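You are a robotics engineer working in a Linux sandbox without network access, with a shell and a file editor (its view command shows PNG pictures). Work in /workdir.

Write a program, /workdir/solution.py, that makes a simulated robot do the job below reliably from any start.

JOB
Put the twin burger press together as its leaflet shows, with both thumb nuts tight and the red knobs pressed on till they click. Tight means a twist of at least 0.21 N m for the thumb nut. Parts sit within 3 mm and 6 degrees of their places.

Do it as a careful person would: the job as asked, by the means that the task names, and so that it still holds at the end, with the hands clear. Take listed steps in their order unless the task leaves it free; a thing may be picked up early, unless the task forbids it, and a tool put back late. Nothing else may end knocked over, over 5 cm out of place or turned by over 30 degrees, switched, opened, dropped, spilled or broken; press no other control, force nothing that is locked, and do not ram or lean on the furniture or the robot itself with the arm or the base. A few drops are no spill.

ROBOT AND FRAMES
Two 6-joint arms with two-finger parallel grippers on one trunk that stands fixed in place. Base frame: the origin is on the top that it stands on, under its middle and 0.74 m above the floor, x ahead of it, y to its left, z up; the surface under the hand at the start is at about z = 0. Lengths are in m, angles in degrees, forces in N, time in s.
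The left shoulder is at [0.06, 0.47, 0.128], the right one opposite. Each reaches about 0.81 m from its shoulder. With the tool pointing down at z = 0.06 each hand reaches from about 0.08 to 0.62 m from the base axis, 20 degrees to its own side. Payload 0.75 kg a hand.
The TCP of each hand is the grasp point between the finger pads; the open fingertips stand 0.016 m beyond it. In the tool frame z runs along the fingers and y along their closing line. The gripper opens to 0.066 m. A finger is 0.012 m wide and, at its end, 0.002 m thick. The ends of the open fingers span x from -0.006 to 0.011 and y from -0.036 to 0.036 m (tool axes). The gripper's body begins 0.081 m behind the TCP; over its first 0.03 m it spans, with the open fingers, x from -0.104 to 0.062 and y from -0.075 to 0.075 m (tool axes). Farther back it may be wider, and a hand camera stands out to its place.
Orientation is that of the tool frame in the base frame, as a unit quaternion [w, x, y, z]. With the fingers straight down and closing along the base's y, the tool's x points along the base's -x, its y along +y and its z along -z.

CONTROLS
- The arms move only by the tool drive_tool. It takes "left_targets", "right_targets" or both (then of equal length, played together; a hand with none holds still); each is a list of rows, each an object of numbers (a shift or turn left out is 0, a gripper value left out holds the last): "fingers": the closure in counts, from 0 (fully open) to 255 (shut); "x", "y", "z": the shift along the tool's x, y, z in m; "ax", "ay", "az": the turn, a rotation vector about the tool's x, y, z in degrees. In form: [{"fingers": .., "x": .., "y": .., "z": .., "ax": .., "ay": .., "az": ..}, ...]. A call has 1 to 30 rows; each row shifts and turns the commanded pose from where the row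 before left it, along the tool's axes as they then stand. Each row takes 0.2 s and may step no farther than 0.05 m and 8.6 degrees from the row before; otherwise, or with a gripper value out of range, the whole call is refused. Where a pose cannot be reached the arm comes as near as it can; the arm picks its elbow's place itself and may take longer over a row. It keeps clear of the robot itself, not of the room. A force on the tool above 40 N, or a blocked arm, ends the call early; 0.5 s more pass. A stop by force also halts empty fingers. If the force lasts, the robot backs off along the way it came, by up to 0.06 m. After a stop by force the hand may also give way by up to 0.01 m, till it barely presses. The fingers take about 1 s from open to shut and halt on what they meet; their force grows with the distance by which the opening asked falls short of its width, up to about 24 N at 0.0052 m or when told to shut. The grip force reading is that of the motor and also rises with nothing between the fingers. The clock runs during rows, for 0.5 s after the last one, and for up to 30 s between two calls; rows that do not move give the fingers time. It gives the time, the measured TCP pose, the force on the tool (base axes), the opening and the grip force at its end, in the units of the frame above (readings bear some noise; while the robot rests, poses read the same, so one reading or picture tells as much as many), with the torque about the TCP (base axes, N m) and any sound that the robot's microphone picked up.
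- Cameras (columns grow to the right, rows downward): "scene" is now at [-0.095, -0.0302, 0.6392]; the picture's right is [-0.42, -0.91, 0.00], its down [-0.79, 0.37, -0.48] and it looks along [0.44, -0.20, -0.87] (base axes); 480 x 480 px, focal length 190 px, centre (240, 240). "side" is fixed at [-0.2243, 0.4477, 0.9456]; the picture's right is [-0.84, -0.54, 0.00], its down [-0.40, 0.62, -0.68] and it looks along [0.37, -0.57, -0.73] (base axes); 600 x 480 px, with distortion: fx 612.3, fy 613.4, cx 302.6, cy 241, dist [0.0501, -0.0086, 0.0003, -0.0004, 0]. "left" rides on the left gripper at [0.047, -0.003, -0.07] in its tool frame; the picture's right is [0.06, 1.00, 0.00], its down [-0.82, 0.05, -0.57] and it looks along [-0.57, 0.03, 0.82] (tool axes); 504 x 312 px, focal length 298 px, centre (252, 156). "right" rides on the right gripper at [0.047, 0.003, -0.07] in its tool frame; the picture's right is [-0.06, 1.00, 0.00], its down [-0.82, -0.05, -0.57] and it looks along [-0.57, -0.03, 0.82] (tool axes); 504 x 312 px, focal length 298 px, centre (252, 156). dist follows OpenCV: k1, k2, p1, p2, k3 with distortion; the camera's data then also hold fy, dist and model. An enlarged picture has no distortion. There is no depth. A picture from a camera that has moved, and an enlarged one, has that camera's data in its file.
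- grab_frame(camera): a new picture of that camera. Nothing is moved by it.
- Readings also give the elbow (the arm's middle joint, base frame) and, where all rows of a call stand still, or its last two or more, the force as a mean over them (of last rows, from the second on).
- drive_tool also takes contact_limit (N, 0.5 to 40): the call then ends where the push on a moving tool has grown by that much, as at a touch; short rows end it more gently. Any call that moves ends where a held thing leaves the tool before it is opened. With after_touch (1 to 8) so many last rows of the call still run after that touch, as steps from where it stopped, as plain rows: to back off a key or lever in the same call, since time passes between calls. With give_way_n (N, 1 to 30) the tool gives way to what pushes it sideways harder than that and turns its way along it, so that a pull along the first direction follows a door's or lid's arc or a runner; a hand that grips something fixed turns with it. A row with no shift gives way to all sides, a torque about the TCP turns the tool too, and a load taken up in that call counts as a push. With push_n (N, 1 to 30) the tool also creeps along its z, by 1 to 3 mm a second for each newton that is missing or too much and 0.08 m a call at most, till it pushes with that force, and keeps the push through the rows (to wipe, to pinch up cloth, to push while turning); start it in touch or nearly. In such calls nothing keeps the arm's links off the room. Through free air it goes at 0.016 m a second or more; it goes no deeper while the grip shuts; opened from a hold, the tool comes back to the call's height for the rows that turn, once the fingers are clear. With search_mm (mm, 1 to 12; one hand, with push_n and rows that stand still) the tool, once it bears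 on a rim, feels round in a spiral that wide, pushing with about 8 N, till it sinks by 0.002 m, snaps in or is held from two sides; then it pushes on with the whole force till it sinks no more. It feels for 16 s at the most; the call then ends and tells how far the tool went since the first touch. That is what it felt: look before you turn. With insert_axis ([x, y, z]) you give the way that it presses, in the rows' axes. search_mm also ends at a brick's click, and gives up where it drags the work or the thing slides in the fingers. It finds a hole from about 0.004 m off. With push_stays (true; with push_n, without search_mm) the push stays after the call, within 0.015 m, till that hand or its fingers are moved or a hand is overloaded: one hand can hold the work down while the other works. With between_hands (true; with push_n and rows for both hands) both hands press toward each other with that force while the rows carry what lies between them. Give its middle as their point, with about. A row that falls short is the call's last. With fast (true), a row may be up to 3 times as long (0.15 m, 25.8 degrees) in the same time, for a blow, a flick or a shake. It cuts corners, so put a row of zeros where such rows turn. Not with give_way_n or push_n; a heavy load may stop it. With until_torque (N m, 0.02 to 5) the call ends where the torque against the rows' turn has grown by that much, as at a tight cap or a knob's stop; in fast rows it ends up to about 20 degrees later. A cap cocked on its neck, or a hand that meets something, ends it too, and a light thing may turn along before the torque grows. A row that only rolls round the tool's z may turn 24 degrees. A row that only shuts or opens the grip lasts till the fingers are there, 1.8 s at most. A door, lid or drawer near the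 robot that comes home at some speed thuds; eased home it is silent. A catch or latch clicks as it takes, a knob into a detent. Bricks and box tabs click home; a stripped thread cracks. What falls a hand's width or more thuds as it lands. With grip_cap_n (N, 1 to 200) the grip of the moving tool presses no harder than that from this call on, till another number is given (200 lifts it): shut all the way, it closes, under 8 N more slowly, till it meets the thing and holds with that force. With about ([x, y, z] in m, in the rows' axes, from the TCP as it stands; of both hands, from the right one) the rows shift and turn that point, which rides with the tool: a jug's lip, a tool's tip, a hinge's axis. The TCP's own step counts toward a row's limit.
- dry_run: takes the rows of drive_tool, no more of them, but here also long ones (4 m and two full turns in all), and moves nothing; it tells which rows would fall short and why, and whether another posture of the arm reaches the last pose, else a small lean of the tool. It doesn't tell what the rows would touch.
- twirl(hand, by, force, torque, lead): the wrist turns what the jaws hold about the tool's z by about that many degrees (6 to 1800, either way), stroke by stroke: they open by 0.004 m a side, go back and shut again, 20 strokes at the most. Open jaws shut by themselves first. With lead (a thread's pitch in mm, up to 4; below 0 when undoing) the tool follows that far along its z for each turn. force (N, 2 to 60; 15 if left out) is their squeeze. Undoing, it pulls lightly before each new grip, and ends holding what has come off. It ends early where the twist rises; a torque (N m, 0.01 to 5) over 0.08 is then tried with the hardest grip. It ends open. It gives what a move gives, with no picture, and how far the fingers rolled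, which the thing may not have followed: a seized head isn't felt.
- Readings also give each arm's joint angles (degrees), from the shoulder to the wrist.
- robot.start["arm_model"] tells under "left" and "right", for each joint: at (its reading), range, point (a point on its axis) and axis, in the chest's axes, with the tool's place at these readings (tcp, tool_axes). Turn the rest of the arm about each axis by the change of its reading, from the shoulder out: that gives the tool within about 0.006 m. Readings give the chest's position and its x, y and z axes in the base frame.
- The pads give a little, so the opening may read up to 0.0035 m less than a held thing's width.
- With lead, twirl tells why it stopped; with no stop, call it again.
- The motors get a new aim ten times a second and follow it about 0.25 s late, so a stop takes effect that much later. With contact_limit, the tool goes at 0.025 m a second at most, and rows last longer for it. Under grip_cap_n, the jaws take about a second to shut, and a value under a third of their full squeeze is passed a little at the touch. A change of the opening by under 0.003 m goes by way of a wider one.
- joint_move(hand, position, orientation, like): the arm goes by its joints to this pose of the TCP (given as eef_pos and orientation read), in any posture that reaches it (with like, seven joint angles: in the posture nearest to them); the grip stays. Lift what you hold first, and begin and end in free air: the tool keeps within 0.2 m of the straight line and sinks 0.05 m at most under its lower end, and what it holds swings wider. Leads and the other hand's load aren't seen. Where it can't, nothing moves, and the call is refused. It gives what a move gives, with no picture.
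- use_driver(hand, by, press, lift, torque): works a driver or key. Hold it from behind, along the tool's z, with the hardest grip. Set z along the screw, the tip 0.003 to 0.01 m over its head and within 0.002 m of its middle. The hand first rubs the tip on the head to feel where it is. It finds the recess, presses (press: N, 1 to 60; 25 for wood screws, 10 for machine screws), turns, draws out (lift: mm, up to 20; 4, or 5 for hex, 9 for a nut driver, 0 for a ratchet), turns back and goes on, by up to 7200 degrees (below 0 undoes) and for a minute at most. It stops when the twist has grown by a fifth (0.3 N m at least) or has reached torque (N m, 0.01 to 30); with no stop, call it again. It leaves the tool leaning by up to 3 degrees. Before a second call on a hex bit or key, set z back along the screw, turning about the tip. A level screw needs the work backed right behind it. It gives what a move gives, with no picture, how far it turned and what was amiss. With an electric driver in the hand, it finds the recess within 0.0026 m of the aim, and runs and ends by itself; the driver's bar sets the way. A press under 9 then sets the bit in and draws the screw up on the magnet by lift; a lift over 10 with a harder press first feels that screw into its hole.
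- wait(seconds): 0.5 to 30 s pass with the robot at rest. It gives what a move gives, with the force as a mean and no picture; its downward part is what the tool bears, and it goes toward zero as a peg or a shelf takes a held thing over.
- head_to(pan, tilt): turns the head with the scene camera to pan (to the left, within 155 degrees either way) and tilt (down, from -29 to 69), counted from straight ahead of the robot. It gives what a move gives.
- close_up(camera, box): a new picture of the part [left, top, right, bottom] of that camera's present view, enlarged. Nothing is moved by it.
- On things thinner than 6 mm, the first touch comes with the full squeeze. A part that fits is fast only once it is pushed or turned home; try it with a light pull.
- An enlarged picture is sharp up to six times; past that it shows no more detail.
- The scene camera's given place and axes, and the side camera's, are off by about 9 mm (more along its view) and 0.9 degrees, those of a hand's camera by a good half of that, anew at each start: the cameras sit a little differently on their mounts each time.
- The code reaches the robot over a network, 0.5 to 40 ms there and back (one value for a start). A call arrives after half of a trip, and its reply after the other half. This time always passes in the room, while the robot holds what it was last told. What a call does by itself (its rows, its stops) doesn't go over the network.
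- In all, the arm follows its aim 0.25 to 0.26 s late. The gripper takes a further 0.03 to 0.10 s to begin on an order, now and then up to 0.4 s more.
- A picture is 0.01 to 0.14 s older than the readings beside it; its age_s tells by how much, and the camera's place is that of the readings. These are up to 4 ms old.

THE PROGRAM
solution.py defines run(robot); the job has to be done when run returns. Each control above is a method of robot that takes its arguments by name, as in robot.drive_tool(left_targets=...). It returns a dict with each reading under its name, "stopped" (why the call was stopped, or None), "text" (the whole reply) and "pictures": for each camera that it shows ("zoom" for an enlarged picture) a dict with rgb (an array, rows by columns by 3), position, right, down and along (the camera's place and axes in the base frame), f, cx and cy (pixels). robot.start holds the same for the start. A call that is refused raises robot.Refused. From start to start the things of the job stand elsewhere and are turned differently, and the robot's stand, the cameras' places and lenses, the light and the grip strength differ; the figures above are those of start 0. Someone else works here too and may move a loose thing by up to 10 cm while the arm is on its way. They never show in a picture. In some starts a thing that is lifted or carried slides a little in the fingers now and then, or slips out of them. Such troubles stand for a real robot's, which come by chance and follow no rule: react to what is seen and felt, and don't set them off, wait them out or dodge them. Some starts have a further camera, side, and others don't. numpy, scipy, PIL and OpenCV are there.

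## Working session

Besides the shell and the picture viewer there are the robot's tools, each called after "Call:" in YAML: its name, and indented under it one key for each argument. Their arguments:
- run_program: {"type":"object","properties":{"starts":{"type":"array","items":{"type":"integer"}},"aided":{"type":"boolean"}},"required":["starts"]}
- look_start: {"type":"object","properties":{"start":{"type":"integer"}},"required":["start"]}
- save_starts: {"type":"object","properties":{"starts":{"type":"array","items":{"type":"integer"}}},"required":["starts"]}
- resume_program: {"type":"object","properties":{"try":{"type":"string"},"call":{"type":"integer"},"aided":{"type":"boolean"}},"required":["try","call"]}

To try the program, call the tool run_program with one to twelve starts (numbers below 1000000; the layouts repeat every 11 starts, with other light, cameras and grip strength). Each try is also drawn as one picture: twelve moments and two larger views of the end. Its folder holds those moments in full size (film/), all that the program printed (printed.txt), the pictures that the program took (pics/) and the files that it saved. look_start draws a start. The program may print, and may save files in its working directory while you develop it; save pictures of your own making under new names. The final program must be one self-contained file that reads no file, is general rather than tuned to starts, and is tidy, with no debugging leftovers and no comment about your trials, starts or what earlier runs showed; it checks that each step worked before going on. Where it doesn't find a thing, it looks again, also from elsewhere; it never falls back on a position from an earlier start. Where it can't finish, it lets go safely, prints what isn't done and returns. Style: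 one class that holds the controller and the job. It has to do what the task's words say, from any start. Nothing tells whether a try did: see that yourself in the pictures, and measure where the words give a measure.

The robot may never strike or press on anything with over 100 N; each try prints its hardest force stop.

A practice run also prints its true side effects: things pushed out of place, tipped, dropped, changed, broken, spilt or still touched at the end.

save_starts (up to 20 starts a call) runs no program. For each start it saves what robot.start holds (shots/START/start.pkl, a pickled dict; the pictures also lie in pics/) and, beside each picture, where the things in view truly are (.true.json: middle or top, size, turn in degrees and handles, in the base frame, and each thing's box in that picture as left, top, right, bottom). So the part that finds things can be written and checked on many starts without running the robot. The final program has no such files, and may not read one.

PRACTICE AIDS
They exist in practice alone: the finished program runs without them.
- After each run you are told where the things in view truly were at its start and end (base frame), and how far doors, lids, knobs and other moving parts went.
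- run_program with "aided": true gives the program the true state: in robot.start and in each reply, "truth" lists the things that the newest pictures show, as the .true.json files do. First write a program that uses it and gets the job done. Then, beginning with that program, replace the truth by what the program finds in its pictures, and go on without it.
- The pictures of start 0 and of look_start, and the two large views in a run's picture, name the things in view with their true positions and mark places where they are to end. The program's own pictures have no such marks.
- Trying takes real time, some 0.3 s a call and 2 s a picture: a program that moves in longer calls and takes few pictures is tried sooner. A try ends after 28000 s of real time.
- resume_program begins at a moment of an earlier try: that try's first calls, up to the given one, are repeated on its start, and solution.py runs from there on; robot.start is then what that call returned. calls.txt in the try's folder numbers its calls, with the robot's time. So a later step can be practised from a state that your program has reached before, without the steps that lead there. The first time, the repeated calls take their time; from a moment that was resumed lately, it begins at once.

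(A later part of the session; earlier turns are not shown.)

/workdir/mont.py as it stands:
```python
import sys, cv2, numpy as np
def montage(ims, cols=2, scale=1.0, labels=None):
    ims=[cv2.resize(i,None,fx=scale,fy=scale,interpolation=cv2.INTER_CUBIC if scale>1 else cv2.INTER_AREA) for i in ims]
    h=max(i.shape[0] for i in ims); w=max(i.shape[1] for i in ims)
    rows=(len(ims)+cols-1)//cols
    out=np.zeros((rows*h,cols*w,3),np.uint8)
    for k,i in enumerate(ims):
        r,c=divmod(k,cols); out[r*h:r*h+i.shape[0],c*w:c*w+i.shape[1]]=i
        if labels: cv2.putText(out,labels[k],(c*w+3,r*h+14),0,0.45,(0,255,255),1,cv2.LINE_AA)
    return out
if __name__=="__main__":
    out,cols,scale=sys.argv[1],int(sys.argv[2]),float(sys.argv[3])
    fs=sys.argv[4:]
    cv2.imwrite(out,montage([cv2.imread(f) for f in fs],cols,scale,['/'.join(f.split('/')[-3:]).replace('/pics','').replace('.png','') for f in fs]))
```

```bash
cd /workdir; cat src/b_est.py src/c_find.py
```

```text
class PressAssembler:
    def __init__(self, robot):
        self.robot = robot
        self.reading = robot.start
        self.errors = np.zeros(HEAD_CAMERA.stop)
        self.covariance = np.diag(np.r_[np.array([2, 1, 0.6, 4, 1.8, 1.8]) * DEG, [5 * MM] * 3, [0.6 * DEG] * 3,
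                                        [10 * MM] * 3, [1 * DEG] * 3] ** 2)
        self.things = []
        self.fingers = self.add("fingers")
        self.put(self.fingers, "hand", self.where("hand"), (0.1, 0.1, 0.1, 0.1))
        self.seen_from = self.posture()
        self.aim, self.sense, self.lag = self.tool_reading(), np.zeros(6), np.zeros(6)
        self.closure = 0
        self.wall, self.survey_view, self.clutter, self.room = -0.6, None, None, None
        self.base = self.add("base")
        self.parts = [self.add(kind) for kind in FACES for _ in range({"base": 0, "bridge": 1}.get(kind, 2))]
        self.places = {}

    def call(self, control, **arguments):
        reply = getattr(self.robot, control)(**arguments)
        if "right_eef_pos" in reply:
            self.reading = reply
        return reply

    # ---- what the robot believes ----

    def tool_reading(self):
        w, x, y, z = self.reading["right_orientation"]
        return pose(self.reading["right_eef_pos"], Rotation.from_quat([x, y, z, w]).as_rotvec())

    def posture(self):
        return solve_arm(self.tool_reading())

    def hand(self, joints=None):
        """The tool's true pose at these joint readings, and its twists by the filter's state."""
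        joints = self.posture() if joints is None else joints
        frames = chain(joints + self.errors[JOINTS])
        slopes = np.zeros((6, len(self.covariance)))
        slopes[:, JOINTS] = np.column_stack([twists(f)[:, 3:] @ axis for f, axis in zip(frames, AXES)])
        return frames[-1], slopes

    def frame(self, thing, joints=None):
        """A thing's pose in the world, and its twists. It rests on the table, on a thing or in the hand."""
        if thing is None:
            return np.eye(4), np.zeros((6, len(self.covariance)))
        if thing == "hand":
            return self.hand(joints)
        carrier, slopes = self.frame(thing.carrier, joints)
        frame = carrier @ thing.pose
        slopes[:, thing.slot] += twists(frame)
        return frame, slopes

    def where(self, thing):
        return self.frame(thing)[0]

    def camera(self, picture):
        if picture.joints is None:
            frame, slopes, slot = picture.given, self.frame(None)[1], HEAD_CAMERA
        else:
            (frame, slopes), slot = self.hand(picture.joints), HAND_CAMERA
            frame = frame @ MOUNT
        frame = frame @ pose(*self.errors[slot].reshape(2, 3))
        slopes[:, slot] += twists(frame)
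        return frame, slopes

    def add(self, kind):
        size = len(self.covariance)
        self.covariance = np.pad(self.covariance, (0, 6))
        thing = SimpleNamespace(kind=kind, shape=SHAPES[kind], slot=slice(size, size + 6), carrier=None, pose=None)
        self.things.append(thing)
        return thing

    def put(self, thing, carrier, frame, spread):
        """Believes a thing to be at this world pose from now on, riding on the carrier."""
        thing.carrier, thing.pose = carrier, inverse(self.where(carrier)) @ frame
        self.covariance[thing.slot] = self.covariance[:, thing.slot] = 0
        self.loosen(thing, spread)

    def loosen(self, thing, spread):
        """Adds doubt to a pose: sideways and upward in mm, then tilt and turn in degrees."""
        side, up, tilt, spin = spread
        doubt = np.array([side * MM, side * MM, up * MM, tilt * DEG, tilt * DEG, spin * DEG])
        self.covariance[thing.slot, thing.slot] += np.diag(doubt ** 2 + 1e-12)

    def beliefs(self):
        return self.errors.copy(), [thing.pose for thing in self.things]

    def believe(self, beliefs, change):
        errors, poses = beliefs
        self.errors = errors + change[:len(errors)]
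        for thing, old in zip(self.things, poses):
            thing.pose = None if old is None else old @ pose(*change[thing.slot].reshape(2, 3))

    # ---- fitting edge models to pictures ----

    def develop(self, shot, from_hand):
        """A picture with its colour gradients and the posture in which it was taken."""
        rgb = np.sqrt(np.asarray(shot["rgb"], np.float32) * 255)
        smooth = cv2.GaussianBlur(rgb, (0, 0), 0.9)
        dx, dy = (cv2.Scharr(smooth, -1, *order) / 32 for order in ((1, 0), (0, 1)))
        noise = 0.3 + 0.8 * np.median(np.sqrt((dx * dx + dy * dy).sum(2)))
        dx, dy = dx / noise, dy / noise
        grain = np.dstack([(dx * dx - dy * dy).sum(2), (2 * dx * dy).sum(2)])
        given = pose(shot["position"], Rotation.from_matrix(
            np.column_stack([shot["right"], shot["down"], shot["along"]])).as_rotvec())
        return SimpleNamespace(
            rgb=np.asarray(shot["rgb"]), given=given, focal=shot["f"], size=np.array(rgb.shape[1::-1]),
            centre=np.array([shot["cx"], shot["cy"]]) - 0.5, opening=self.reading["right_grip_width"],
            joints=self.posture() if from_hand else None, slopes=(dx, dy),
            grain=grain / (np.linalg.norm(grain, axis=2, keepdims=True) + 12))

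    @staticmethod
    def project(picture, camera, points):
        local = apply(inverse(camera), points)
        return picture.centre + picture.focal * local[..., :2] / np.maximum(local[..., 2:], 0.004)

    def open_view(self, picture):
        """A mask: 2 where the view is open, 1 where the fingers cover it and 0 along the picture's edge."""
        mask = np.full(picture.size[::-1] - 6, 2, np.uint8)
        if picture.joints is not None:
            camera = inverse(self.hand(picture.joints)[0]) @ self.camera(picture)[0]
            for side in 1, -1:
                corners = (FINGER * MM + picture.opening / 2 * EY) * [1, side, 1]
                hull = cv2.convexHull(self.project(picture, camera, corners).astype(np.int32) - 3)
                cv2.fillConvexPoly(mask, hull, 1)
                cv2.polylines(mask, [hull], True, 1, int(picture.focal / 40) + 1)
        return np.pad(mask, 3)

    @staticmethod
    def blocked(solid, starts, eye, margin):
        """Which sight lines from these points to the eye pass through the solid grown by the margin."""
        ways = eye - starts + 1e-9

        def between(axis, low, high):
            ends = (np.array([[low - margin], [high + margin]]) - starts[:, axis]) / ways[:, axis]
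            return ends.min(0), ends.max(0)

        def within(x, radius):
            offset, square = starts[:, :2] - [x, 0], (ways[:, :2] ** 2).sum(1)
            middle = -(offset * ways[:, :2]).sum(1) / square
            half = np.sqrt(np.maximum(middle ** 2 - ((offset ** 2).sum(1) - radius ** 2) / square, 0))
            return middle - half, middle + half

        def overlap(*spans):
            return np.max([s[0] for s in spans], 0).clip(0), np.min([s[1] for s in spans], 0).clip(None, 1)

        hit = np.zeros(len(starts), bool)
        for x, radius, bore, low, high in solid.tubes:
            enter, leave = overlap(within(x, radius + margin), between(2, low, high))
            first, last = within(x, max(bore - margin, 0) if bore else 0)
            hit |= (enter < leave) & ((enter < first) | (leave > last))
        if solid.slab is not None:
            x, y, z = solid.slab
            enter, leave = overlap(between(0, -x, x), between(1, -y, y), between(2, 0, z))
            hit |= enter < leave
        return hit

    def outline(self, picture, thing, mask):
        """The thing's visible edge samples in the picture, and how the state moves each across its edge."""
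        camera, camera_slopes = self.camera(picture)
        frame, thing_slopes = self.frame(thing, picture.joints)
        points, tangents, first, second, rounding = np.split(thing.shape.edges, [3, 6, 9, 12], 1)
        if thing.kind == "fingers":
            points = points + np.sign(points * EY) * (picture.opening / 2 - HALF_GAP * MM)
        across = unit(np.cross(tangents, apply(inverse(frame), camera[:3, 3]) - points))
        across[(across * (first + second)).sum(1) < 0] *= -1
        seen = ((across * first).sum(1) >= 0) & ((across * second).sum(1) >= 0)
        points, across = apply(frame, points + rounding * across), across @ frame[:3, :3].T
        pixels = self.project(picture, camera, points)
        seen &= sample(mask, pixels[None])[0] > (thing.kind != "fingers")
        for other in self.things:
            if other.pose is not None and other.kind != "fingers" and seen.any():
                local = inverse(self.frame(other, picture.joints)[0])
                margin = -0.4 * MM if other is thing else 0.8 * MM
                seen[seen] = ~self.blocked(other.shape, apply(local, points[seen]), apply(local, camera[:3, 3]), margin)
        points, across, pixels = points[seen], across[seen], pixels[seen]
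        normals = across @ camera[:3, :2]
        depths = (points - camera[:3, 3]) @ camera[:3, 2]
        return SimpleNamespace(
            pixels=pixels, normals=unit(normals), scale=depths * np.linalg.norm(normals, axis=1) / picture.focal,
            slopes=np.hstack([across, np.cross(points, across)]) @ (thing_slopes - camera_slopes),
            features=thing.shape.features[seen])

    @staticmethod
    def nearest_edges(picture, outline, reach):
        """For each sample, the offset of the best edge within reach along its normal, and its weight."""
        normals = outline.normals[:, None]
        reach = np.maximum(reach / outline.scale, 1.5)[:, None]
        steps = np.arange(-np.ceil(reach.max()) - 1, np.ceil(reach.max()) + 1.1, 0.5)
        dx, dy = (sample(slope, outline.pixels[:, None] + steps[:, None] * normals) for slope in picture.slopes)
        across = np.linalg.norm(dx * normals[..., :1] + dy * normals[..., 1:], axis=-1)
        along = np.linalg.norm(dy * normals[..., :1] - dx * normals[..., 1:], axis=-1)
        before, here, after = across[:, :-2], across[:, 1:-1], across[:, 2:]
        offsets = steps[1:-1] + 0.25 * (before - after) / np.minimum(before - 2 * here + after, -1e-6)
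        clear = (here - 1.5 * along[:, 1:-1] - 0.7).clip(0) * (here >= before) * (here > after) * (abs(offsets) < reach)
        weights = clear / (clear + 2)
        best = np.arange(len(reach)), (weights * np.exp(-1.5 * (steps[1:-1] / reach) ** 2)).argmax(1)
        return offsets[best].clip(-99, 99) * outline.scale, weights[best]

    @staticmethod
    def best_shifts(picture, outline, reach, groups):
        """Shifts each group of samples as a whole to where it meets most edges; gives offsets and weights."""
        scale, count = np.median(outline.scale), int(np.clip(reach / MM, 6, 20))
        field = cv2.GaussianBlur(picture.grain, (0, 0), 0.6 * reach / count / scale)
        steps = np.linspace(-1, 1, 2 * count + 1) * reach / scale
        shifts = np.dstack(np.meshgrid(steps, steps)).reshape(-1, 2)
        shifts = shifts[np.linalg.norm(shifts, axis=1) <= steps[-1]]
        x, y = outline.normals.T
        met = np.einsum("nsk,nk->ns", sample(field, outline.pixels[:, None] + shifts),
                        np.column_stack([x * x - y * y, 2 * x * y]))
        offsets, weights = np.zeros((2, len(x)))
        for members in (groups == group for group in np.unique(groups)):
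            score = met[members].mean(0) * (1 - 0.2 * (shifts ** 2).sum(1) / steps[-1] ** 2)
            offsets[members] = outline.normals[members] @ shifts[score.argmax()] * outline.scale[members]
            weights[members] = np.clip(3 * score.max(), 0, 1) * min(1, 30 / members.sum(), members.sum() / 12)
        return offsets, weights

    def fit(self, pictures, things, reach=0., enough=0.45):
        """Updates the beliefs from the things' edges, each sought up to reach from where it is expected.

        Returns the share of the expected edges that the worst of the things shows. If that is not
        enough, the beliefs stay as they were and the result is 0.
        """
        start, change = self.beliefs(), np.zeros(len(self.covariance))
        stages = [("whole", reach)] if reach else []
        stages += [("features", window * MM) for window in (14, 10, 7, 5, 3.5, 2.5) if window * MM < reach / 2]
        stages += [("samples", window * MM) for window in (1.6, 1.2, 0.9, 0.7, 0.5, 0.5)]
        masks = [self.open_view(picture) for picture in pictures]
        for stage, window in stages:
            rows, found = [], np.zeros((len(things), 2, 8))
            for (picture, mask), (number, thing) in itertools.product(zip(pictures, masks), enumerate(things)):
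                outline = self.outline(picture, thing, mask)
                if len(outline.scale) < 6:
                    continue
                if stage == "samples":
                    offsets, weights = self.nearest_edges(picture, outline, window)
                    found[number] += [np.bincount(outline.features, hits, 8) for hits in (weights > 0.25, None)]
                else:
                    offsets, weights = self.best_shifts(picture, outline, window, outline.features * (stage != "whole"))
                noise = np.hypot(0.4 * MM if stage == "samples" else window / 5, 1.5 * outline.scale)
                rows.append((outline.slopes, offsets + outline.slopes @ change, weights / noise ** 2,
                             np.maximum(window / 4, outline.scale)))
            if not rows:
                break
            slopes, offsets, weights, slack = (np.concatenate(column) for column in zip(*rows))
            trust = weights
            for _ in range(4):
                information = slopes.T @ (slopes * trust[:, None])
                posterior = np.linalg.solve(np.eye(len(change)) + self.covariance @ information, self.covariance)
                change = posterior @ (slopes.T @ (trust * offsets))
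                trust = weights / (1 + ((offsets - slopes @ change) / slack) ** 2)
            self.believe(start, change)
        counts = np.minimum(found[:, 1], 25)
        share = ((counts * found[:, 0] / np.maximum(found[:, 1], 1)).sum(1) / np.maximum(counts.sum(1), 20)).min()
        if share < enough:
            self.believe(start, 0 * change)
            return 0
        self.covariance = (posterior + posterior.T) / 2
        return share

    # ---- finding things on the table ----

    def table_view(self, pictures):
        """Pictures from one viewpoint laid onto the map, and how much each cell shows of each colour."""
        colours, covered = np.ones(GRID.shape, np.float32), np.zeros(GRID.shape[:2], bool)
        for picture in sorted(pictures, key=lambda picture: picture.focal):
            camera = self.camera(picture)[0]
            pixels = self.project(picture, camera, GRID)
            inside = sample(self.open_view(picture), pixels) == 2
            colours[inside] = sample(cv2.GaussianBlur(picture.rgb, (0, 0), 0.8), pixels)[inside]
            covered |= inside
        r, g, b = np.log(colours + 6).transpose(2, 0, 1)
        tones = np.stack([r - g, g - b, g])
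        wooden = covered & (abs(tones[0] - 0.3) < 0.2) & (tones[1] > 0.25) & (g > 4)
        warmth, yellow, light = tones - (np.median(tones[:, wooden], 1)[:, None, None] if wooden.any() else 0)
        hue, grey = warmth - 0.55 * yellow, -1.27 * warmth - 2.34 * yellow

        def ramp(values, low, high):
            return (np.clip((values - low) / (high - low), 0, 1) * covered).astype(np.float32)

        plain = ramp(abs(hue), 0.3, 0.15)
        return SimpleNamespace(
            eye=camera[:3, 3], covered=covered, light=light, red=ramp(hue, 0.3, 0.6), green=ramp(-hue, 0.08, 0.18),
            pale=plain * ramp(grey, 0.2, 0.65) * ramp(light, -0.6, -0.4), dark=plain * ramp(light, -0.45, -0.65),
            wood=plain * ramp(abs(grey), 0.65, 0.4) * ramp(light, -1.1, -0.8))

    @staticmethod
    def sightings(view, kind):
        """Poses at which the view shows a face of this kind with table around it, the likeliest first."""
        colour, height, size = FACES[kind]
        growth = view.eye[2] / (view.eye[2] - height * MM)
        span = np.arange(-(half := int((np.max(size) + 20) * MM * growth / CELL)), half + 1) * CELL / growth / MM
        x, y = np.meshgrid(span, span, indexing="ij")
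        best, yaws, table = np.zeros((3, *view.covered.shape), np.float32)
        for yaw in np.arange(0, np.pi, 4 * DEG) if np.ndim(size) else [0]:
            if np.ndim(size):
                along, across = x * np.cos(yaw) + y * np.sin(yaw), y * np.cos(yaw) - x * np.sin(yaw)
                gap = np.maximum(abs(along) - size[0], abs(across) - size[1])
            else:
                gap = abs(np.hypot(x, y) - size) - 3 if kind == "ring" else np.hypot(x, y) - size
            face, margin = ((cells / cells.sum()).astype(np.float32) for cells in (gap < -1.2, abs(gap - 7) < 4))
            score = cv2.filter2D(getattr(view, colour), -1, face - margin, borderType=cv2.BORDER_CONSTANT)
            better = score > best
            best[better], yaws[better] = score[better], yaw
            table[better] = cv2.filter2D(view.wood, -1, margin)[better]
        peaks = (best == cv2.dilate(best, np.ones((21, 21)))) & (table > 0.3) & WORK_AREA
        peaks &= best > (0.25 if kind == "ring" else 0.42)
        peaks &= cv2.blur(np.float32(view.covered), (int(1.2 * half),) * 2) > 0.9
        if kind in ("disc", "plunger"):
            detail = cv2.blur(abs(cv2.Laplacian(cv2.GaussianBlur(view.light, (0, 0), 1), -1)), (20, 20))
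            peaks &= (detail > 0.006) == (kind == "plunger")
        peaks = sorted(map(tuple, np.argwhere(peaks)), key=lambda peak: -best[peak])[:6]
        return [pose((view.eye + (GRID[peak] - view.eye) / growth) * [1, 1, 0], yaws[peak] * EZ) for peak in peaks]

    def find(self, things, pictures):
        """Seeks the things anywhere on the table in these pictures; those not found keep no pose."""
        view, sightings = self.table_view(pictures), {}
        for thing in things:
            thing.pose = None
        for thing in things:
            if thing.kind not in sightings:
                sightings[thing.kind] = self.sightings(view, thing.kind)
            while thing.pose is None and sightings[thing.kind]:
                frame = sightings[thing.kind].pop(0)
                if self.distance_to_things(frame[:3, 3] + 5 * MM * EZ) > 2 * MM:
                    self.put(thing, None, frame, LYING)
                    if not self.fit(pictures, [thing], 8 * MM, CERTAIN.get(thing.kind, 0.62)):
                        thing.pose = None
        return all(thing.pose is not None for thing in things)

    def zoom(self, camera, picture, pixels, margin):
        """An enlarged picture round these pixels, with a margin given in pixels."""
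        middle, half = (pixels.max(0) + pixels.min(0)) / 2, np.ptp(pixels, axis=0) / 2 + margin
        half = picture.size / 2 * np.clip((2 * half / picture.size).max(), 0.25, 1)
        middle = np.clip(middle, half, picture.size - half)
        reply = self.call("close_up", camera=camera, box=np.r_[middle - half, middle + half].tolist())
        return self.develop(reply["pictures"]["zoom"], camera == "right")

    def head_pictures(self, rows=2, columns=3):
        """The work area seen from the head: an overview and enlarged tiles."""
        overview = self.develop(self.call("grab_frame", camera="scene")["pictures"]["scene"], False)
        xs, ys = np.linspace(-0.05, 0.6, rows + 1), np.linspace(-0.66, 0.22, columns + 1)
        tiles = [list(itertools.product(xs[i:i + 2], ys[j:j + 2], [0])) for i, j in np.ndindex(rows, columns)]
        return [overview] + [self.zoom("scene", overview, self.project(overview, self.camera(overview)[0], tile), 3)
                             for tile in tiles]

    def hand_pictures(self, *things):
        """A picture from the hand, and enlarged ones of those of the things that are small in it."""
        moved = abs(self.posture() - self.seen_from)
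        self.covariance[JOINTS, JOINTS] += np.diag((0.004 * moved + 0.002 * moved[:3].max() + 0.03 * DEG) ** 2)
        self.seen_from = self.posture()
        pictures = [self.develop(self.call("grab_frame", camera="right")["pictures"]["right"], True)]
        for thing in things:
            pixels = self.outline(pictures[0], thing, self.open_view(pictures[0])).pixels
            if len(pixels) and (np.ptp(pixels, axis=0) < 0.6 * pictures[0].size).all():
                pictures.append(self.zoom("right", pictures[0], pixels, 20))
        return pictures

    def map_room(self):
        """From the survey: the wall beside the table, and the distance to whatever else stands on it."""
        view = self.survey_view
        x, y = GRID[..., 0], GRID[..., 1]
        self.wall = MAP_Y[np.argmax(view.wood[abs(MAP_X - 0.38) < 0.15].mean(0) > 0.35)] - 0.015
        if self.clutter is None:
            self.clutter = view.covered & (view.wood < 0.3) & (x > 0.08) & (y > self.wall + 0.035)
            self.clutter &= np.hypot(x - SHOULDER[0], y - SHOULDER[1]) > 0.17
        for thing in [self.base] + self.parts:
            if thing.pose is not None:
                local = inverse(self.where(thing))
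                self.clutter[self.clutter] = ~self.blocked(
                    thing.shape, apply(local, GRID[self.clutter]), apply(local, view.eye), 10 * MM)
        clutter = ndimage.binary_opening(self.clutter, iterations=3)
        clutter = ndimage.binary_fill_holes(np.pad(clutter, ((0, 1), (0, 0)), constant_values=True))[:-1]
        patches, _ = ndimage.label(clutter)
        leaflets = clutter & (np.bincount(patches.ravel())[patches] * CELL ** 2 > 0.008) & (x > 0.42)
        ceiling = np.where(leaflets, 0.012 + 2.1 * CELL * np.cumsum(leaflets, 0), 1)[::4, ::4]
        floor, filled, layers = GRID[::4, ::4], clutter[::4, ::4], []
        for height in np.arange(0, 0.36, VOXEL):
            shadow = view.eye + (floor - view.eye) * view.eye[2] / (view.eye[2] - height)
            cells = (shadow - GRID[0, 0])[..., :2].transpose(2, 0, 1) / CELL
            filled = filled & ndimage.map_coordinates(clutter, cells, order=0, mode="nearest")
            layers.append(filled & (height < np.minimum(ceiling, 0.275)))
        self.room = (ndimage.distance_transform_edt(~np.dstack(layers)) - 0.5) * VOXEL
```

```bash
cd /workdir; cat src/d_move.py src/e_job.py
```

```text
    # ---- keeping clear ----

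    def distance_to_things(self, points, ignore=()):
        nearest = np.ones(np.shape(points)[:-1])
        for thing in [self.base] + self.parts:
            if thing.pose is None or thing.carrier == "hand" or any(thing is other for other in ignore):
                continue
            x, y, z = np.moveaxis(apply(inverse(self.where(thing)), points), -1, 0)
            gaps = [(np.hypot(x - middle, y) - radius, abs(z - (low + high) / 2) - (high - low) / 2)
                    for middle, radius, _, low, high in thing.shape.tubes]
            if thing.shape.slab is not None:
                half_x, half_y, height = thing.shape.slab
                gaps.append((np.maximum(abs(x) - half_x, abs(y) - half_y), abs(z - height / 2) - height / 2))
            for side, up in gaps:
                nearest = np.minimum(nearest, np.hypot(np.maximum(side, 0), np.maximum(up, 0))
                                     + np.minimum(np.maximum(side, up), 0))
        return nearest

    def distance_to_room(self, points):
        nearest = points[..., 1] - self.wall
        if self.room is not None:
            cells = np.moveaxis((points - GRID[0, 0]) / VOXEL, -1, 0)
            nearest = np.minimum(nearest, ndimage.map_coordinates(self.room, cells, order=1, mode="nearest"))
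        for x, y, radius, height in COLUMNS:
            side = np.hypot(points[..., 0] - x, points[..., 1] - y) - radius
            nearest = np.minimum(nearest, np.maximum(side, points[..., 2] - height))
        return nearest

    def clearance(self, postures, opening, ignore=(), load=None):
        """The room that the arm has in each of a stack of postures, as a share of what is comfortable."""
        frames = chain(postures)
        balls = [(FINGER_BALLS * MM + [0, opening / 2, 0, 0]) * [1, side, 1, 1] for side in (1, -1)] + [HAND_BALLS * MM]
        comfort = [0.008 if z > -5 else 0.014 for z in FINGER_BALLS[:, 2]] * 2 + [0.022] * len(HAND_BALLS)
        if load is not None:
            edge = load.shape.edges[::7, :3]
            edge = apply(load.pose, np.vstack([edge, edge * [1, 1, 0]]))
            balls, comfort = balls + [np.pad(edge, ((0, 0), (0, 1)))], comfort + [0.02] * len(edge)
        balls = np.vstack(balls)
        points = balls[:, :3] @ np.swapaxes(frames[6][..., :3, :3], -1, -2) + frames[6][..., None, :3, 3]
        gaps = np.minimum(self.distance_to_things(points, ignore), self.distance_to_room(points)) - balls[:, 3]
        floor = np.where(balls[:, 3] > 0.005, points[..., 2] - balls[:, 3], 1)
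        back = (frames[1] @ pose(0.3 * EZ))[..., 1, 3] - 0.045 - self.wall
        bounds = np.minimum(postures - LIMITS[0], LIMITS[1] - postures).min(-1) / (3 * DEG)
        return np.minimum.reduce([(np.minimum(gaps, floor) / comfort).min(-1), back / 0.015, bounds])

    def choose(self, tools, costs, opening, retreat, ignore=(), load=None):
        """The cheapest of these tool poses that the arm has room for, also when backed off by the retreats."""
        tools = np.array(tools)
        ways = np.repeat(tools[:, None], 4, 1)
        ways[..., :3, 3] += np.linspace(0, 1, 4)[:, None] * np.reshape(retreat, (-1, 1, 3))
        room = self.clearance(solve_arm(ways), opening, ignore, load).min(1)
        costs = costs + 12 * (1 - room.clip(None, 1)) ** 2
        for index in np.argsort(costs)[:8]:
            if room[index] > -0.15 and self.reachable(ways[index, [3, 0]]):
                return tools[index]
        return None

    def reachable(self, tools):
        """Whether the robot's own guard lets the arm into these poses."""
        here, postures = self.posture(), solve_arm(tools) - self.errors[JOINTS]
        way = chain(np.vstack([np.linspace(here, postures[0], 5)[1:], postures[1:]]))[-1]
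        reply = self.call("dry_run", right_targets=self.rows(self.aim, way))
        return True

    # ---- moving ----

    @staticmethod
    def rows(start, tools):
        steps = inverse(np.concatenate([[start], tools[:-1]])) @ tools
        return [dict(zip(("x", "y", "z", "ax", "ay", "az"), np.r_[step[:3, 3], turn_of(step) / DEG].tolist()))
                for step in steps]

    def drive(self, rows, **options):
        reply = self.call("drive_tool", right_targets=rows, **options)
        if reply["stopped"] or {"push_n", "give_way_n"} & set(options):
            self.restart_aim()
        return reply

    def restart_aim(self):
        self.aim, self.sense, self.lag = self.tool_reading(), np.zeros(6), np.zeros(6)

    def follow(self, postures, **options):
        """Leads the joints through these true postures, each ahead by its friction. False if stopped."""
        postures, aims = np.array(postures) - self.errors[JOINTS], [self.aim]
        for step, posture in zip(np.diff(postures, axis=0, prepend=[self.posture()]), postures):
            self.sense = np.where(abs(step) > 0.02 * DEG, np.sign(step), self.sense)
            aim = chain(posture + self.lag + FRICTION * self.sense)[-1]
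            change = inverse(aims[-1]) @ aim
            count = max(np.linalg.norm(change[:3, 3]) / 0.048, np.linalg.norm(turn_of(change)) / (8.4 * DEG))
            aims.extend(blend(aims[-1], aim, int(count) + 1))
        rows, self.aim = self.rows(self.aim, np.array(aims[1:])) + [{"z": 0.}] * 2, aims[-1]
        if any(self.drive(rows[first:first + 30], **options)["stopped"] for first in range(0, len(rows), 30)):
            return False
        self.lag = solve_arm(self.aim) - self.posture() - FRICTION * self.sense
        return True

    def slide(self, tool, step=0.008, **options):
        """Moves the tool straight to a pose, easing in and out."""
        here = self.where("hand")
        change = inverse(here) @ tool
        count = int(max(np.linalg.norm(change[:3, 3]) / step, np.linalg.norm(turn_of(change)) / (4 * DEG))) + 2
        return self.follow(solve_arm(blend(here, tool, 2 * count)[[0, *range(2, 2 * count, 2), -1]]), **options)

    def travel(self, tool):
        """Moves to a pose by the shortest way that clears everything, with whatever the hand holds."""
        ends = np.array([self.where("hand"), tool])
        outward = unit((ends[:, :3, 3] - SHOULDER) * [1, 1, 0])
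        ways = []
        for rise, *shifts in itertools.product((0, 0.03, 0.06, 0.1, 0.15), (0, 0.08, -0.08), (0, 0.08, -0.08)):
            vias = ends.copy()
            vias[:, :3, 3] += outward * np.array(shifts)[:, None]
            vias[:, 2, 3] = np.maximum(ends[:, 2, 3], ends[:, 2, 3].mean() + rise if rise else 0)
            ways.append(solve_arm(np.array([ends[0], *vias, ends[1]])))
        ways = np.array(ways)
        legs = np.linspace(ways[:, :-1], ways[:, 1:], 12, axis=2)
        room = self.clearance(legs, self.reading["right_grip_width"], load=self.held()).clip(None, 1.5)
        lengths = np.linalg.norm(np.diff(chain(legs)[-1][..., :3, 3], axis=2), axis=-1).sum(2)
        lengths += 0.05 * abs(np.diff(ways[..., 5]))
        crowding = np.maximum(1.5 - room, 0) ** 2 + 30 * np.maximum(0.4 - room, 0)
        way = ways[(lengths * (1 + 6 * crowding.mean(2))).sum(1).argmin()]
        tools = chain(way)[-1]
        spans = np.maximum(np.linalg.norm(np.diff(tools[:, :3, 3], axis=0), axis=1) / 0.028,
                           abs(np.diff(way, axis=0)).max(1) / (7 * DEG)) + 1e-6
        marks = np.r_[0, np.cumsum(spans)]
        shares = np.linspace(0, 1, int(marks[-1] * 1.3) + 4)[1:]
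        shares = marks[-1] * (shares - 0.1 * np.sin(2 * np.pi * shares))
        if not self.follow(np.column_stack([np.interp(shares, marks, joint) for joint in way.T])):
            raise RuntimeError("the arm met something on its way")

    def trim(self, tool, local, tolerance=0.35 * MM):
        """Brings the tool's point local over where this pose has it, with the joints that have least friction."""
        light = [0, 4, 5]
        for _ in range(5):
            here, slopes = self.hand()
            point = apply(here, local)
            miss = np.r_[(apply(tool, local) - point)[:2], 0.06 * turn_of(tool @ inverse(here))[2]]
            if np.linalg.norm(miss) < tolerance:
                break
            moves = np.vstack([(slopes[:3, light] + np.cross(slopes[3:, light].T, point).T)[:2], 0.06 * slopes[5, light]])
            change = np.zeros(6)
            change[light] = np.linalg.lstsq(moves, miss, rcond=1e-2)[0]
            change[abs(change) < 0.035 * DEG] = 0
            self.follow([self.posture() + self.errors[JOINTS] + change])

    def grip(self, opening):
        self.closure = int(np.clip(255 * (1 - opening / OPEN), 0, 255))
        self.drive([{"fingers": self.closure}, {"z": 0.}])
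        return self.reading["right_grip_width"]

    def held(self):
        return next((part for part in self.parts if part.carrier == "hand" and part.pose is not None), None)

    # ---- getting ready ----

    def park(self):
        self.travel(pointing([0.34, -0.44, 0.27], 0))

    def survey(self):
        """Gets both arms out of the head's view and finds the parts."""
        w, x, y, z = self.reading["left_orientation"]
        left = pose(self.reading["left_eef_pos"], Rotation.from_quat([x, y, z, w]).as_rotvec())
        if left[1, 3] < 0.4:
            raised = pose([0, 0, max(0.25 - left[2, 3], 0)]) @ left
            aside = pose([0.32 - left[0, 3], 0.47 - left[1, 3], 0]) @ raised
            self.call("drive_tool", left_targets=self.rows(left, np.vstack([blend(left, raised, 6), blend(raised, aside, 22)])))
        self.park()
        self.call("head_to", pan=-30, tilt=54)
        pictures = self.head_pictures()
        self.find([self.base] + self.parts, pictures)
        self.survey_pictures, self.survey_view = pictures, self.table_view(pictures)
        self.map_room()
        if self.base.pose is None:
            raise RuntimeError("the base is nowhere to be seen")

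    def viewpoint(self, spot, distance, yaw, lean=0.):
        """A clear pose, near this yaw and lean, from which the hand camera sees the spot between the fingers."""
        options = list(itertools.product(np.arange(-180, 180, 20) * DEG, np.arange(-30, 31, 10) * DEG, (0, 0.05)))
        tools = [pointing(spot, yaw + turn, tip, [0.025 - 0.3 * (distance + more), 0, distance + more])
                 for turn, tip, more in options]
        costs = np.array([abs(turn) + 3 * abs(tip - lean) + 10 * more for turn, tip, more in options])
        return self.choose(tools, costs, OPEN, [0, 0, -0.01], load=self.held())

    def calibrate(self):
        """Learns the errors of the arm and the hand camera from the fingers and from views of the base."""
        pictures = []
        for opening in 0.024, OPEN:
            self.grip(opening)
            pictures.append(self.zoom("right", self.hand_pictures()[0], np.array([[120, 40], [385, 195]]), 0))
        if not self.fit(pictures, [self.fingers], 0.02):
            raise RuntimeError("the hand camera does not show the fingers")
        spot = self.where(self.base)[:3, 3] + 0.03 * EZ
        pictures = []
        for turn, lean in (-140, 0), (-70, 15), (0, -15), (0, 20), (70, -10), (140, 0):
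            tool = self.viewpoint(spot, 0.19, heading(spot - SHOULDER) + turn * DEG, lean * DEG)
            if tool is not None:
                self.travel(tool)
                pictures += self.hand_pictures()
                pictures.append(self.zoom("right", pictures[-1], np.array([[115, 0], [390, 170]]), 0))
        doubt = self.covariance.copy()
        if not self.fit(pictures[::2], [self.base], 0.05, 0.3):
            raise RuntimeError("the hand camera does not show the base")
        self.covariance += 0.05 * doubt
        self.fit(pictures, [self.base], 0.011)
        self.survey_view = self.table_view(self.survey_pictures)
        self.clutter = None
        self.map_room()

    # ---- handling a part ----

    def grasp_for(self, part):
        """The best pose in which to take a part that stands upright."""
        frame, handling = self.where(part), HANDLING[part.kind]
        radial = heading(frame[:3, 3] - SHOULDER)
        yaws = heading(frame[:3, 0]) + np.array([0, np.pi]) if part.kind == "bridge" else radial + np.arange(-170, 171, 10) * DEG
        options = list(itertools.product(yaws, np.arange(-36, 37, 6) * DEG))
        tools = [pointing(apply(frame, (handling.grip * MM + 0.004 * abs(np.sin(lean))) * EZ), yaw, lean, [handling.ahead * MM, 0, TIP])
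                 for yaw, lean in options]
        costs = np.array([0.15 * abs(wrap(yaw - radial)) + 3 * abs(lean) + 2 * (abs(lean) > handling.lean * DEG + 1e-3)
                          for yaw, lean in options])
        retreats = [-tool[:3, 2] * self.standoff(part) for tool in tools]
        return self.choose(tools, costs, self.gape(part), retreats, [part])

    @staticmethod
    def gape(part):
        return min(OPEN, (HANDLING[part.kind].width + 18) * MM)

    @staticmethod
    def standoff(part):
        return (HANDLING[part.kind].height - HANDLING[part.kind].grip + 55) * MM

    def take(self, part):
        """Looks at a part from close by, grips it and lifts it."""
        tool = self.grasp_for(part)
        if tool is None:
            raise RuntimeError(f"there is no way to take the {part.kind}")
        self.grip(OPEN)
        spot = self.where(part)[:3, 3]
        for back, reach in (self.standoff(part), 0.02), (self.standoff(part) - 0.043, 0.005):
            (self.travel if reach > 0.01 else self.slide)(tool @ pose(-back * EZ))
            before = self.where(part)
            self.loosen(part, LYING)
            if not self.fit(self.hand_pictures(part), [part], reach):
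                raise RuntimeError(f"the {part.kind} is not where it was")
            shift = self.where(part) @ inverse(before)
            tool = (shift if part.kind == "bridge" else pose(apply(shift, before[:3, 3]) - before[:3, 3])) @ tool
        self.grip(self.gape(part))
        self.trim(tool @ pose(-back * EZ), TIP * EZ, 0.6 * MM)
        self.slide(tool @ pose(-0.003 * EZ), 0.005)
        self.slide(tool, 0.002)
        frame = self.where(part)
        width = self.grip(0)
        if abs(width / MM - HANDLING[part.kind].width + 1.5) > 3.5:
            raise RuntimeError(f"the fingers missed the {part.kind}")
        self.put(part, "hand", frame, (2, 1, 2, 2))
        part.pose[1, 3] = 0
        self.slide(self.where("hand") @ pose(-0.035 * EZ))
        self.watch(part)

    def watch(self, part, *others):
        """Measures how the hand holds a part, and where the other things are."""
        self.loosen(part, SLID)
        pictures = self.hand_pictures(part, *others)
        if not self.fit(pictures, [part], 0.006):
            raise RuntimeError(f"the {part.kind} has slipped")
        for other in others:
            self.fit(pictures, [other], 0.004)

    def tool_for(self, part, frame):
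        """The tool pose that puts the held part at this pose, turned about its axis as little as may be."""
        now = self.where(part)
        spin = heading((inverse(frame) @ now)[:3, 0])
        if part.kind == "bridge":
            spin = np.pi * np.round(spin / np.pi)
        return frame @ pose(turn=spin * EZ) @ inverse(part.pose)

    def release_for(self, part, frame, rise):
        """The best tool pose in which to set the held part at this pose."""
        spins = np.array([0, np.pi]) if part.kind == "bridge" else np.arange(0, 360, 10) * DEG
        tools = np.array([frame @ pose(turn=spin * EZ) @ inverse(part.pose) for spin in spins])
        inward = unit((self.where(self.base)[:3, 3] - frame[:3, 3]) * [1, 1, 0]) * (part.kind != "bridge")
        costs = 0.2 * abs(solve_arm(tools)[:, 5]) + 0.6 * tools[:, :3, 0] @ inward
        return self.choose(tools, costs, self.gape(part) - 0.006, rise * EZ)

    def let_go(self, part, carrier):
        frame = self.where(part)
        self.grip(self.gape(part) - 0.006)
        self.put(part, carrier, frame, (1, 1, 1, 1))
        self.slide(pose((self.standoff(part) - 0.02) * EZ) @ self.where("hand"))

    def set_aside(self, part):
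        """Sets the held part down on a free spot where the hand can take it from straight above."""
        here = self.where(part)[:3, 3]
        spots = np.array([SHOULDER * [1, 1, 0] + radius * np.array([np.cos(a), np.sin(a), 0])
                          for radius in np.arange(0.28, 0.5, 0.02) for a in np.arange(-5, 95, 4) * DEG])
        free = np.minimum(self.distance_to_things(spots + 0.008 * EZ), self.distance_to_room(spots + 0.008 * EZ))
        spot = spots[(np.linalg.norm(spots - here, axis=1) - 8 * free.clip(None, 0.085)).argmin()]
        tool = self.release_for(part, pose(spot), 0.03)
        if tool is None:
            raise RuntimeError(f"there is no room to set the {part.kind} down")
        self.travel(pose(0.025 * EZ) @ tool)
        self.watch(part)
        self.slide(self.tool_for(part, pose(spot + 0.004 * EZ)), 0.005)
        self.slide(self.tool_for(part, pose(spot - 0.0015 * EZ)), 0.002)
        self.let_go(part, None)
        self.put(part, None, pose(self.where(part)[:3, 3] * [1, 1, 0], heading(self.where(part)[:3, 0]) * EZ), LYING)

    def place_of(self, kind, side):
        """Where a part belongs, and the thing that it goes onto."""
        handling = HANDLING[kind]
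        frame = self.where(self.base) @ pose(np.array([handling.pitch * side, 0, handling.rest]) * MM)
        return frame

    def miss(self, part, frame):
        local = inverse(frame) @ self.where(part)
        return np.hypot(*local[:2, 3]), local[2, 3], np.arccos(min(abs(local[2, 2]), 1))

    def insert(self, part, side):
        """Carries the held part over its place and lowers it in."""
        handling = HANDLING[part.kind]

        def goal(height):
            frame = self.place_of(part.kind, side) @ pose((height - handling.rest) * MM * EZ)
            if part.kind == "knob":
                frame[:2, 3] = apply(self.where(self.places["plunger", side]), 0.09 * EZ)[:2]
            return frame

        tool = self.release_for(part, goal(handling.depth), (handling.entry + 35 - handling.depth) * MM)
        if tool is None:
            raise RuntimeError(f"there is no room to put the {part.kind} in")
        self.travel(pose((handling.entry + 35 - handling.depth) * MM * EZ) @ tool)
        others = [self.base] + [other for (kind, _), other in self.places.items() if kind == "plunger" and part.kind in ("bridge", "knob")]
        self.loosen(self.base, NUDGED)
        self.watch(part, *others)
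        for attempt in range(4):
            self.slide(self.tool_for(part, goal(handling.entry + 12)))
            self.watch(part, *others)
            self.slide(self.tool_for(part, goal(handling.entry + 3)), 0.003)
            self.trim(self.tool_for(part, goal(handling.entry + 3)), part.pose[:3, 3])
            for height in handling.steps:
                self.slide(self.tool_for(part, goal(height)), 0.002)
                if self.miss(part, goal(height))[1] > 3.2 * MM:
                    break
            self.loosen(self.base, NUDGED)
            self.watch(part, self.base)
            sideways, high, tilt = self.miss(part, goal(handling.depth))
            if sideways < 2 * MM and high < 1.5 * MM and tilt < 4 * DEG:
                return
        raise RuntimeError(f"the {part.kind} does not go in")

    def fit_part(self, kind, side):
        part = min((part for part in self.parts if part.kind == kind and part.carrier is None and part.pose is not None),
                   key=lambda part: np.linalg.norm(self.where(part)[:3, 3] - self.place_of(kind, side)[:3, 3]))
        self.take(part)
        if np.arccos(min(-part.pose[2, 2], 1)) > (HANDLING[kind].lean + 3) * DEG:
            self.set_aside(part)
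            self.take(part)
        self.insert(part, side)
        if kind == "nut":
            self.tighten(part)
        if kind == "knob":
            self.press_on(part)
        self.let_go(part, self.base)
        self.put(part, self.base, self.place_of(kind, side), (1, 1.5, 1.5, 1))
        self.fit(self.hand_pictures(part), [part], 0.004)
        self.places[kind, side] = part

    def tighten(self, nut):
        for _ in range(5):
            reply = self.call("twirl", hand="right", by=1800, force=15, torque=0.3, lead=1.25)
            self.restart_aim()
            self.fit(self.hand_pictures(), [self.base], 0.004)
            if "twist" in reply["text"]:
                break

    def press_on(self, knob):
        self.drive([{"z": 0.}] * 12, push_n=25)

    def assemble(self):
        self.survey()
        self.calibrate()
        for kind, handling in HANDLING.items():
            for side in (1, -1) if handling.pitch else (1,):
                self.fit_part(kind, side)
        self.travel(pointing([0.34, -0.44, 0.27], 0))


def run(robot):
    PressAssembler(robot).assemble()
```

```bash
cd /workdir; cat dev/wrap.py dev/off.py solution.py; ls dev; ls runs/009_start7 runs/009_start8
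```

```text
"""Development wrapper: logs calls, fits and moves of press.PressAssembler."""
import sys,pickle,traceback,time,os,json
sys.path[:0]=['/workdir','/workdir/dev']
import numpy as np, cv2
from press import *
np.set_printoptions(suppress=True,linewidth=200,precision=1)
def overlay(A,p,things):
    im=p.rgb[...,::-1].copy();m=A.open_view(p)
    for t in things:
        if t.pose is None: continue
        o=A.outline(p,t,m)
        if len(o.scale)<4: continue
        off,w=A.nearest_edges(p,o,.5*MM)
        for (a,b),k in zip(o.pixels,w): cv2.circle(im,(int(a*16),int(b*16)),10,(255,0,255) if k>.25 else (255,255,0),-1,cv2.LINE_AA,4)
    return im
class Dev(PressAssembler):
    def __init__(s,robot):
        s.f=open('log.txt','w',buffering=1);s.n=0;s.depth=0;s.k=0;s.t0=time.time();os.makedirs('ov',exist_ok=True);s.raw=[];super().__init__(robot)
    def say(s,*a): print(f'{s.n:4d} {s.reading["clock"]:6.1f}',' '*s.depth,*a,file=s.f)
    def call(s,control,**k):
        r=super().call(control,**k);s.n+=1
        s.raw.append((s.n,control,k,{a:b for a,b in r.items() if a not in('pictures','truth')}))
        t=r['text']
        if control=='dry_run':
            if r.get('right hand would fall short') not in (None,'no','nowhere',False,[]): s.say('DRY',t[-200:].replace('\n',' | '))
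        elif control not in('grab_frame','close_up'):
            extra=[l for l in t.split('\n') if not l.startswith(('left_','right_','chest','head pan','clock'))]
            if r['stopped'] or control=='twirl' or any(w in t for w in('click','thud','sound','crack')) or 'push_n' in k: s.say('CALL',control,{a:b for a,b in k.items() if 'targets' not in a},r['stopped'],' | '.join(extra)[:330])
        return r
    def fit(s,pictures,things,reach=0.,enough=.45):
        b=[s.frame(t,pictures[0].joints)[0] for t in things]
        sh=super().fit(pictures,things,reach,enough);s.k+=1
        t=things[0];a=s.frame(t,pictures[0].joints)[0];loc=t.pose
        s.say(f'fit#{s.k} {t.kind} {sh:.2f} at',a[:3,3]/MM,'d',(a-b[0])[:3,3]/MM,'tilt',a[:2,2]/DEG,*(['in hand',loc[:3,3]/MM] if t.carrier=='hand' else []))
        if pictures[0].joints is not None:
            sel=pictures[:2] if len(pictures)<5 else pictures[1:4:2]
            cv2.imwrite(f'ov/{s.k:03d}.jpg',np.hstack([overlay(s,p,things) for p in sel]),[1,88])
        return sh
    def follow(s,postures,**o):
        ok=super().follow(postures,**o);e=s.where('hand');g=chain(postures[-1])[-1]
        s.say('move',len(postures),'to',g[:3,3]/MM,'err',(e-g)[:3,3]/MM,'dq',np.array2string((s.posture()+s.errors[:6]-postures[-1])/DEG,precision=2),'F',np.array(s.reading['right_contact_force']))
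        return ok
    def choose(s,tools,costs,opening,retreat,ignore=(),load=None):
        t=super().choose(tools,costs,opening,retreat,ignore,load)
        s.say('choose',None if t is None else f'q {solve_arm(t)/DEG} lean {np.arccos(min(1,-t[2,2]))/DEG:.0f} room {s.clearance(solve_arm(t),opening,ignore,load):.2f}');return t
    def grip(s,o):
        w=super().grip(o);s.say(f'grip {o/MM:.0f} -> {w/MM:.1f}');return w
    def miss(s,part,frame):
        m=super().miss(part,frame);s.say('miss',np.array(m)/[MM,MM,DEG]);return m
def traced(name):
    def f(s,*a,**k):
        s.say('>>',name,*[getattr(x,'kind',x) for x in a if not isinstance(x,(np.ndarray,list))]);s.depth+=1
        try: return getattr(super(Dev,s),name)(*a,**k)
        except RuntimeError as e: s.say('!!',name,e);raise
        finally: s.depth-=1
    setattr(Dev,name,f)
for n in('survey','calibrate','take','insert','set_aside','let_go','fit_part','tighten','press_on','recover','search','check_table','verify','stand_up','relocate'):
    if hasattr(PressAssembler,n): traced(n)
def run(robot,cls=Dev):
    A=cls(robot)
    try: A.assemble()
    except Exception as e:
        A.say(traceback.format_exc());print('FAILED',repr(e)[:150])
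    finally:
        A.say('errors',A.errors[:6]/DEG,A.errors[6:9]/MM,'wall',A.wall,'real',time.time()-A.t0)
        pickle.dump(A.raw,open('raw.pkl','wb'))
import sys,pickle,glob,importlib,types
sys.path[:0]=['/workdir','/workdir/dev']
import numpy as np, cv2
from mont import montage
import lab
np.set_printoptions(suppress=True,linewidth=170,precision=2)
src=''.join(open(f).read() for f in sorted(glob.glob('/workdir/src/[a-z]_*.py')))
open('/workdir/press.py','w').write(src)
from press import *
import press
NAMES={'press base':'base','press bridge':'bridge','mould ring':'ring','mould disc':'disc','press plunger':'plunger','thumb nut':'nut','push knob':'knob'}
def mk(st): return PressAssembler(types.SimpleNamespace(start=st,Refused=Exception))
def dev(A,p):
    A.reading=p['st'];q=A.develop(p,p['cam']=='right');q.tag=p['tag'];return q
def truth(run): return pickle.load(open(run+'/log.pkl','rb'))[0][2]
def tpose(t): return pose([*t['centre'][:2],0],[0,0,t['yaw']*DEG])
def overlay(A,p,things=None,sc=1):
    im=cv2.resize(p.rgb[...,::-1],None,fx=sc,fy=sc,interpolation=cv2.INTER_CUBIC);m=A.open_view(p)
    cs,_=cv2.findContours(m,cv2.RETR_LIST,cv2.CHAIN_APPROX_SIMPLE);cv2.drawContours(im,[(c*sc).astype(np.int32) for c in cs],-1,(255,200,0),1)
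    for t in things or A.things:
        if t.pose is None: continue
        o=A.outline(p,t,m)
        if len(o.scale)<4: continue
        off,w=A.nearest_edges(p,o,.5*MM)
        for (a,b),k in zip((o.pixels+.5)*sc-.5,w): cv2.circle(im,(int(a*16),int(b*16)),14,(255,0,255) if k>.25 else (255,255,0),-1,cv2.LINE_AA,4)
    return im
def save(ims,cols,sc=1,labels=None,f='a'): cv2.imwrite(f'/workdir/tmp/{f}.png',montage(ims,cols,sc,labels))
import sys; sys.path.insert(0,'/workdir/dev')
from wrap import run
__pycache__
bundle.py
cal0.py
cal1.py
cal2.py
cal3.py
cal4.py
collect1.py
d1.py
d2.py
d3.py
d4.py
fit0.py
k1.py
k2.py
k3.py
k4.py
k5.py
k6.py
k7.py
lab.py
off.py
show.py
t.py
t1.py
wrap.py
runs/009_start7:
calls.txt
film
film.png
log.txt
ov
pics
printed.txt
raw.pkl
solution.py

runs/009_start8:
calls.txt
film
film.png
log.txt
ov
pics
printed.txt
raw.pkl
solution.py
```

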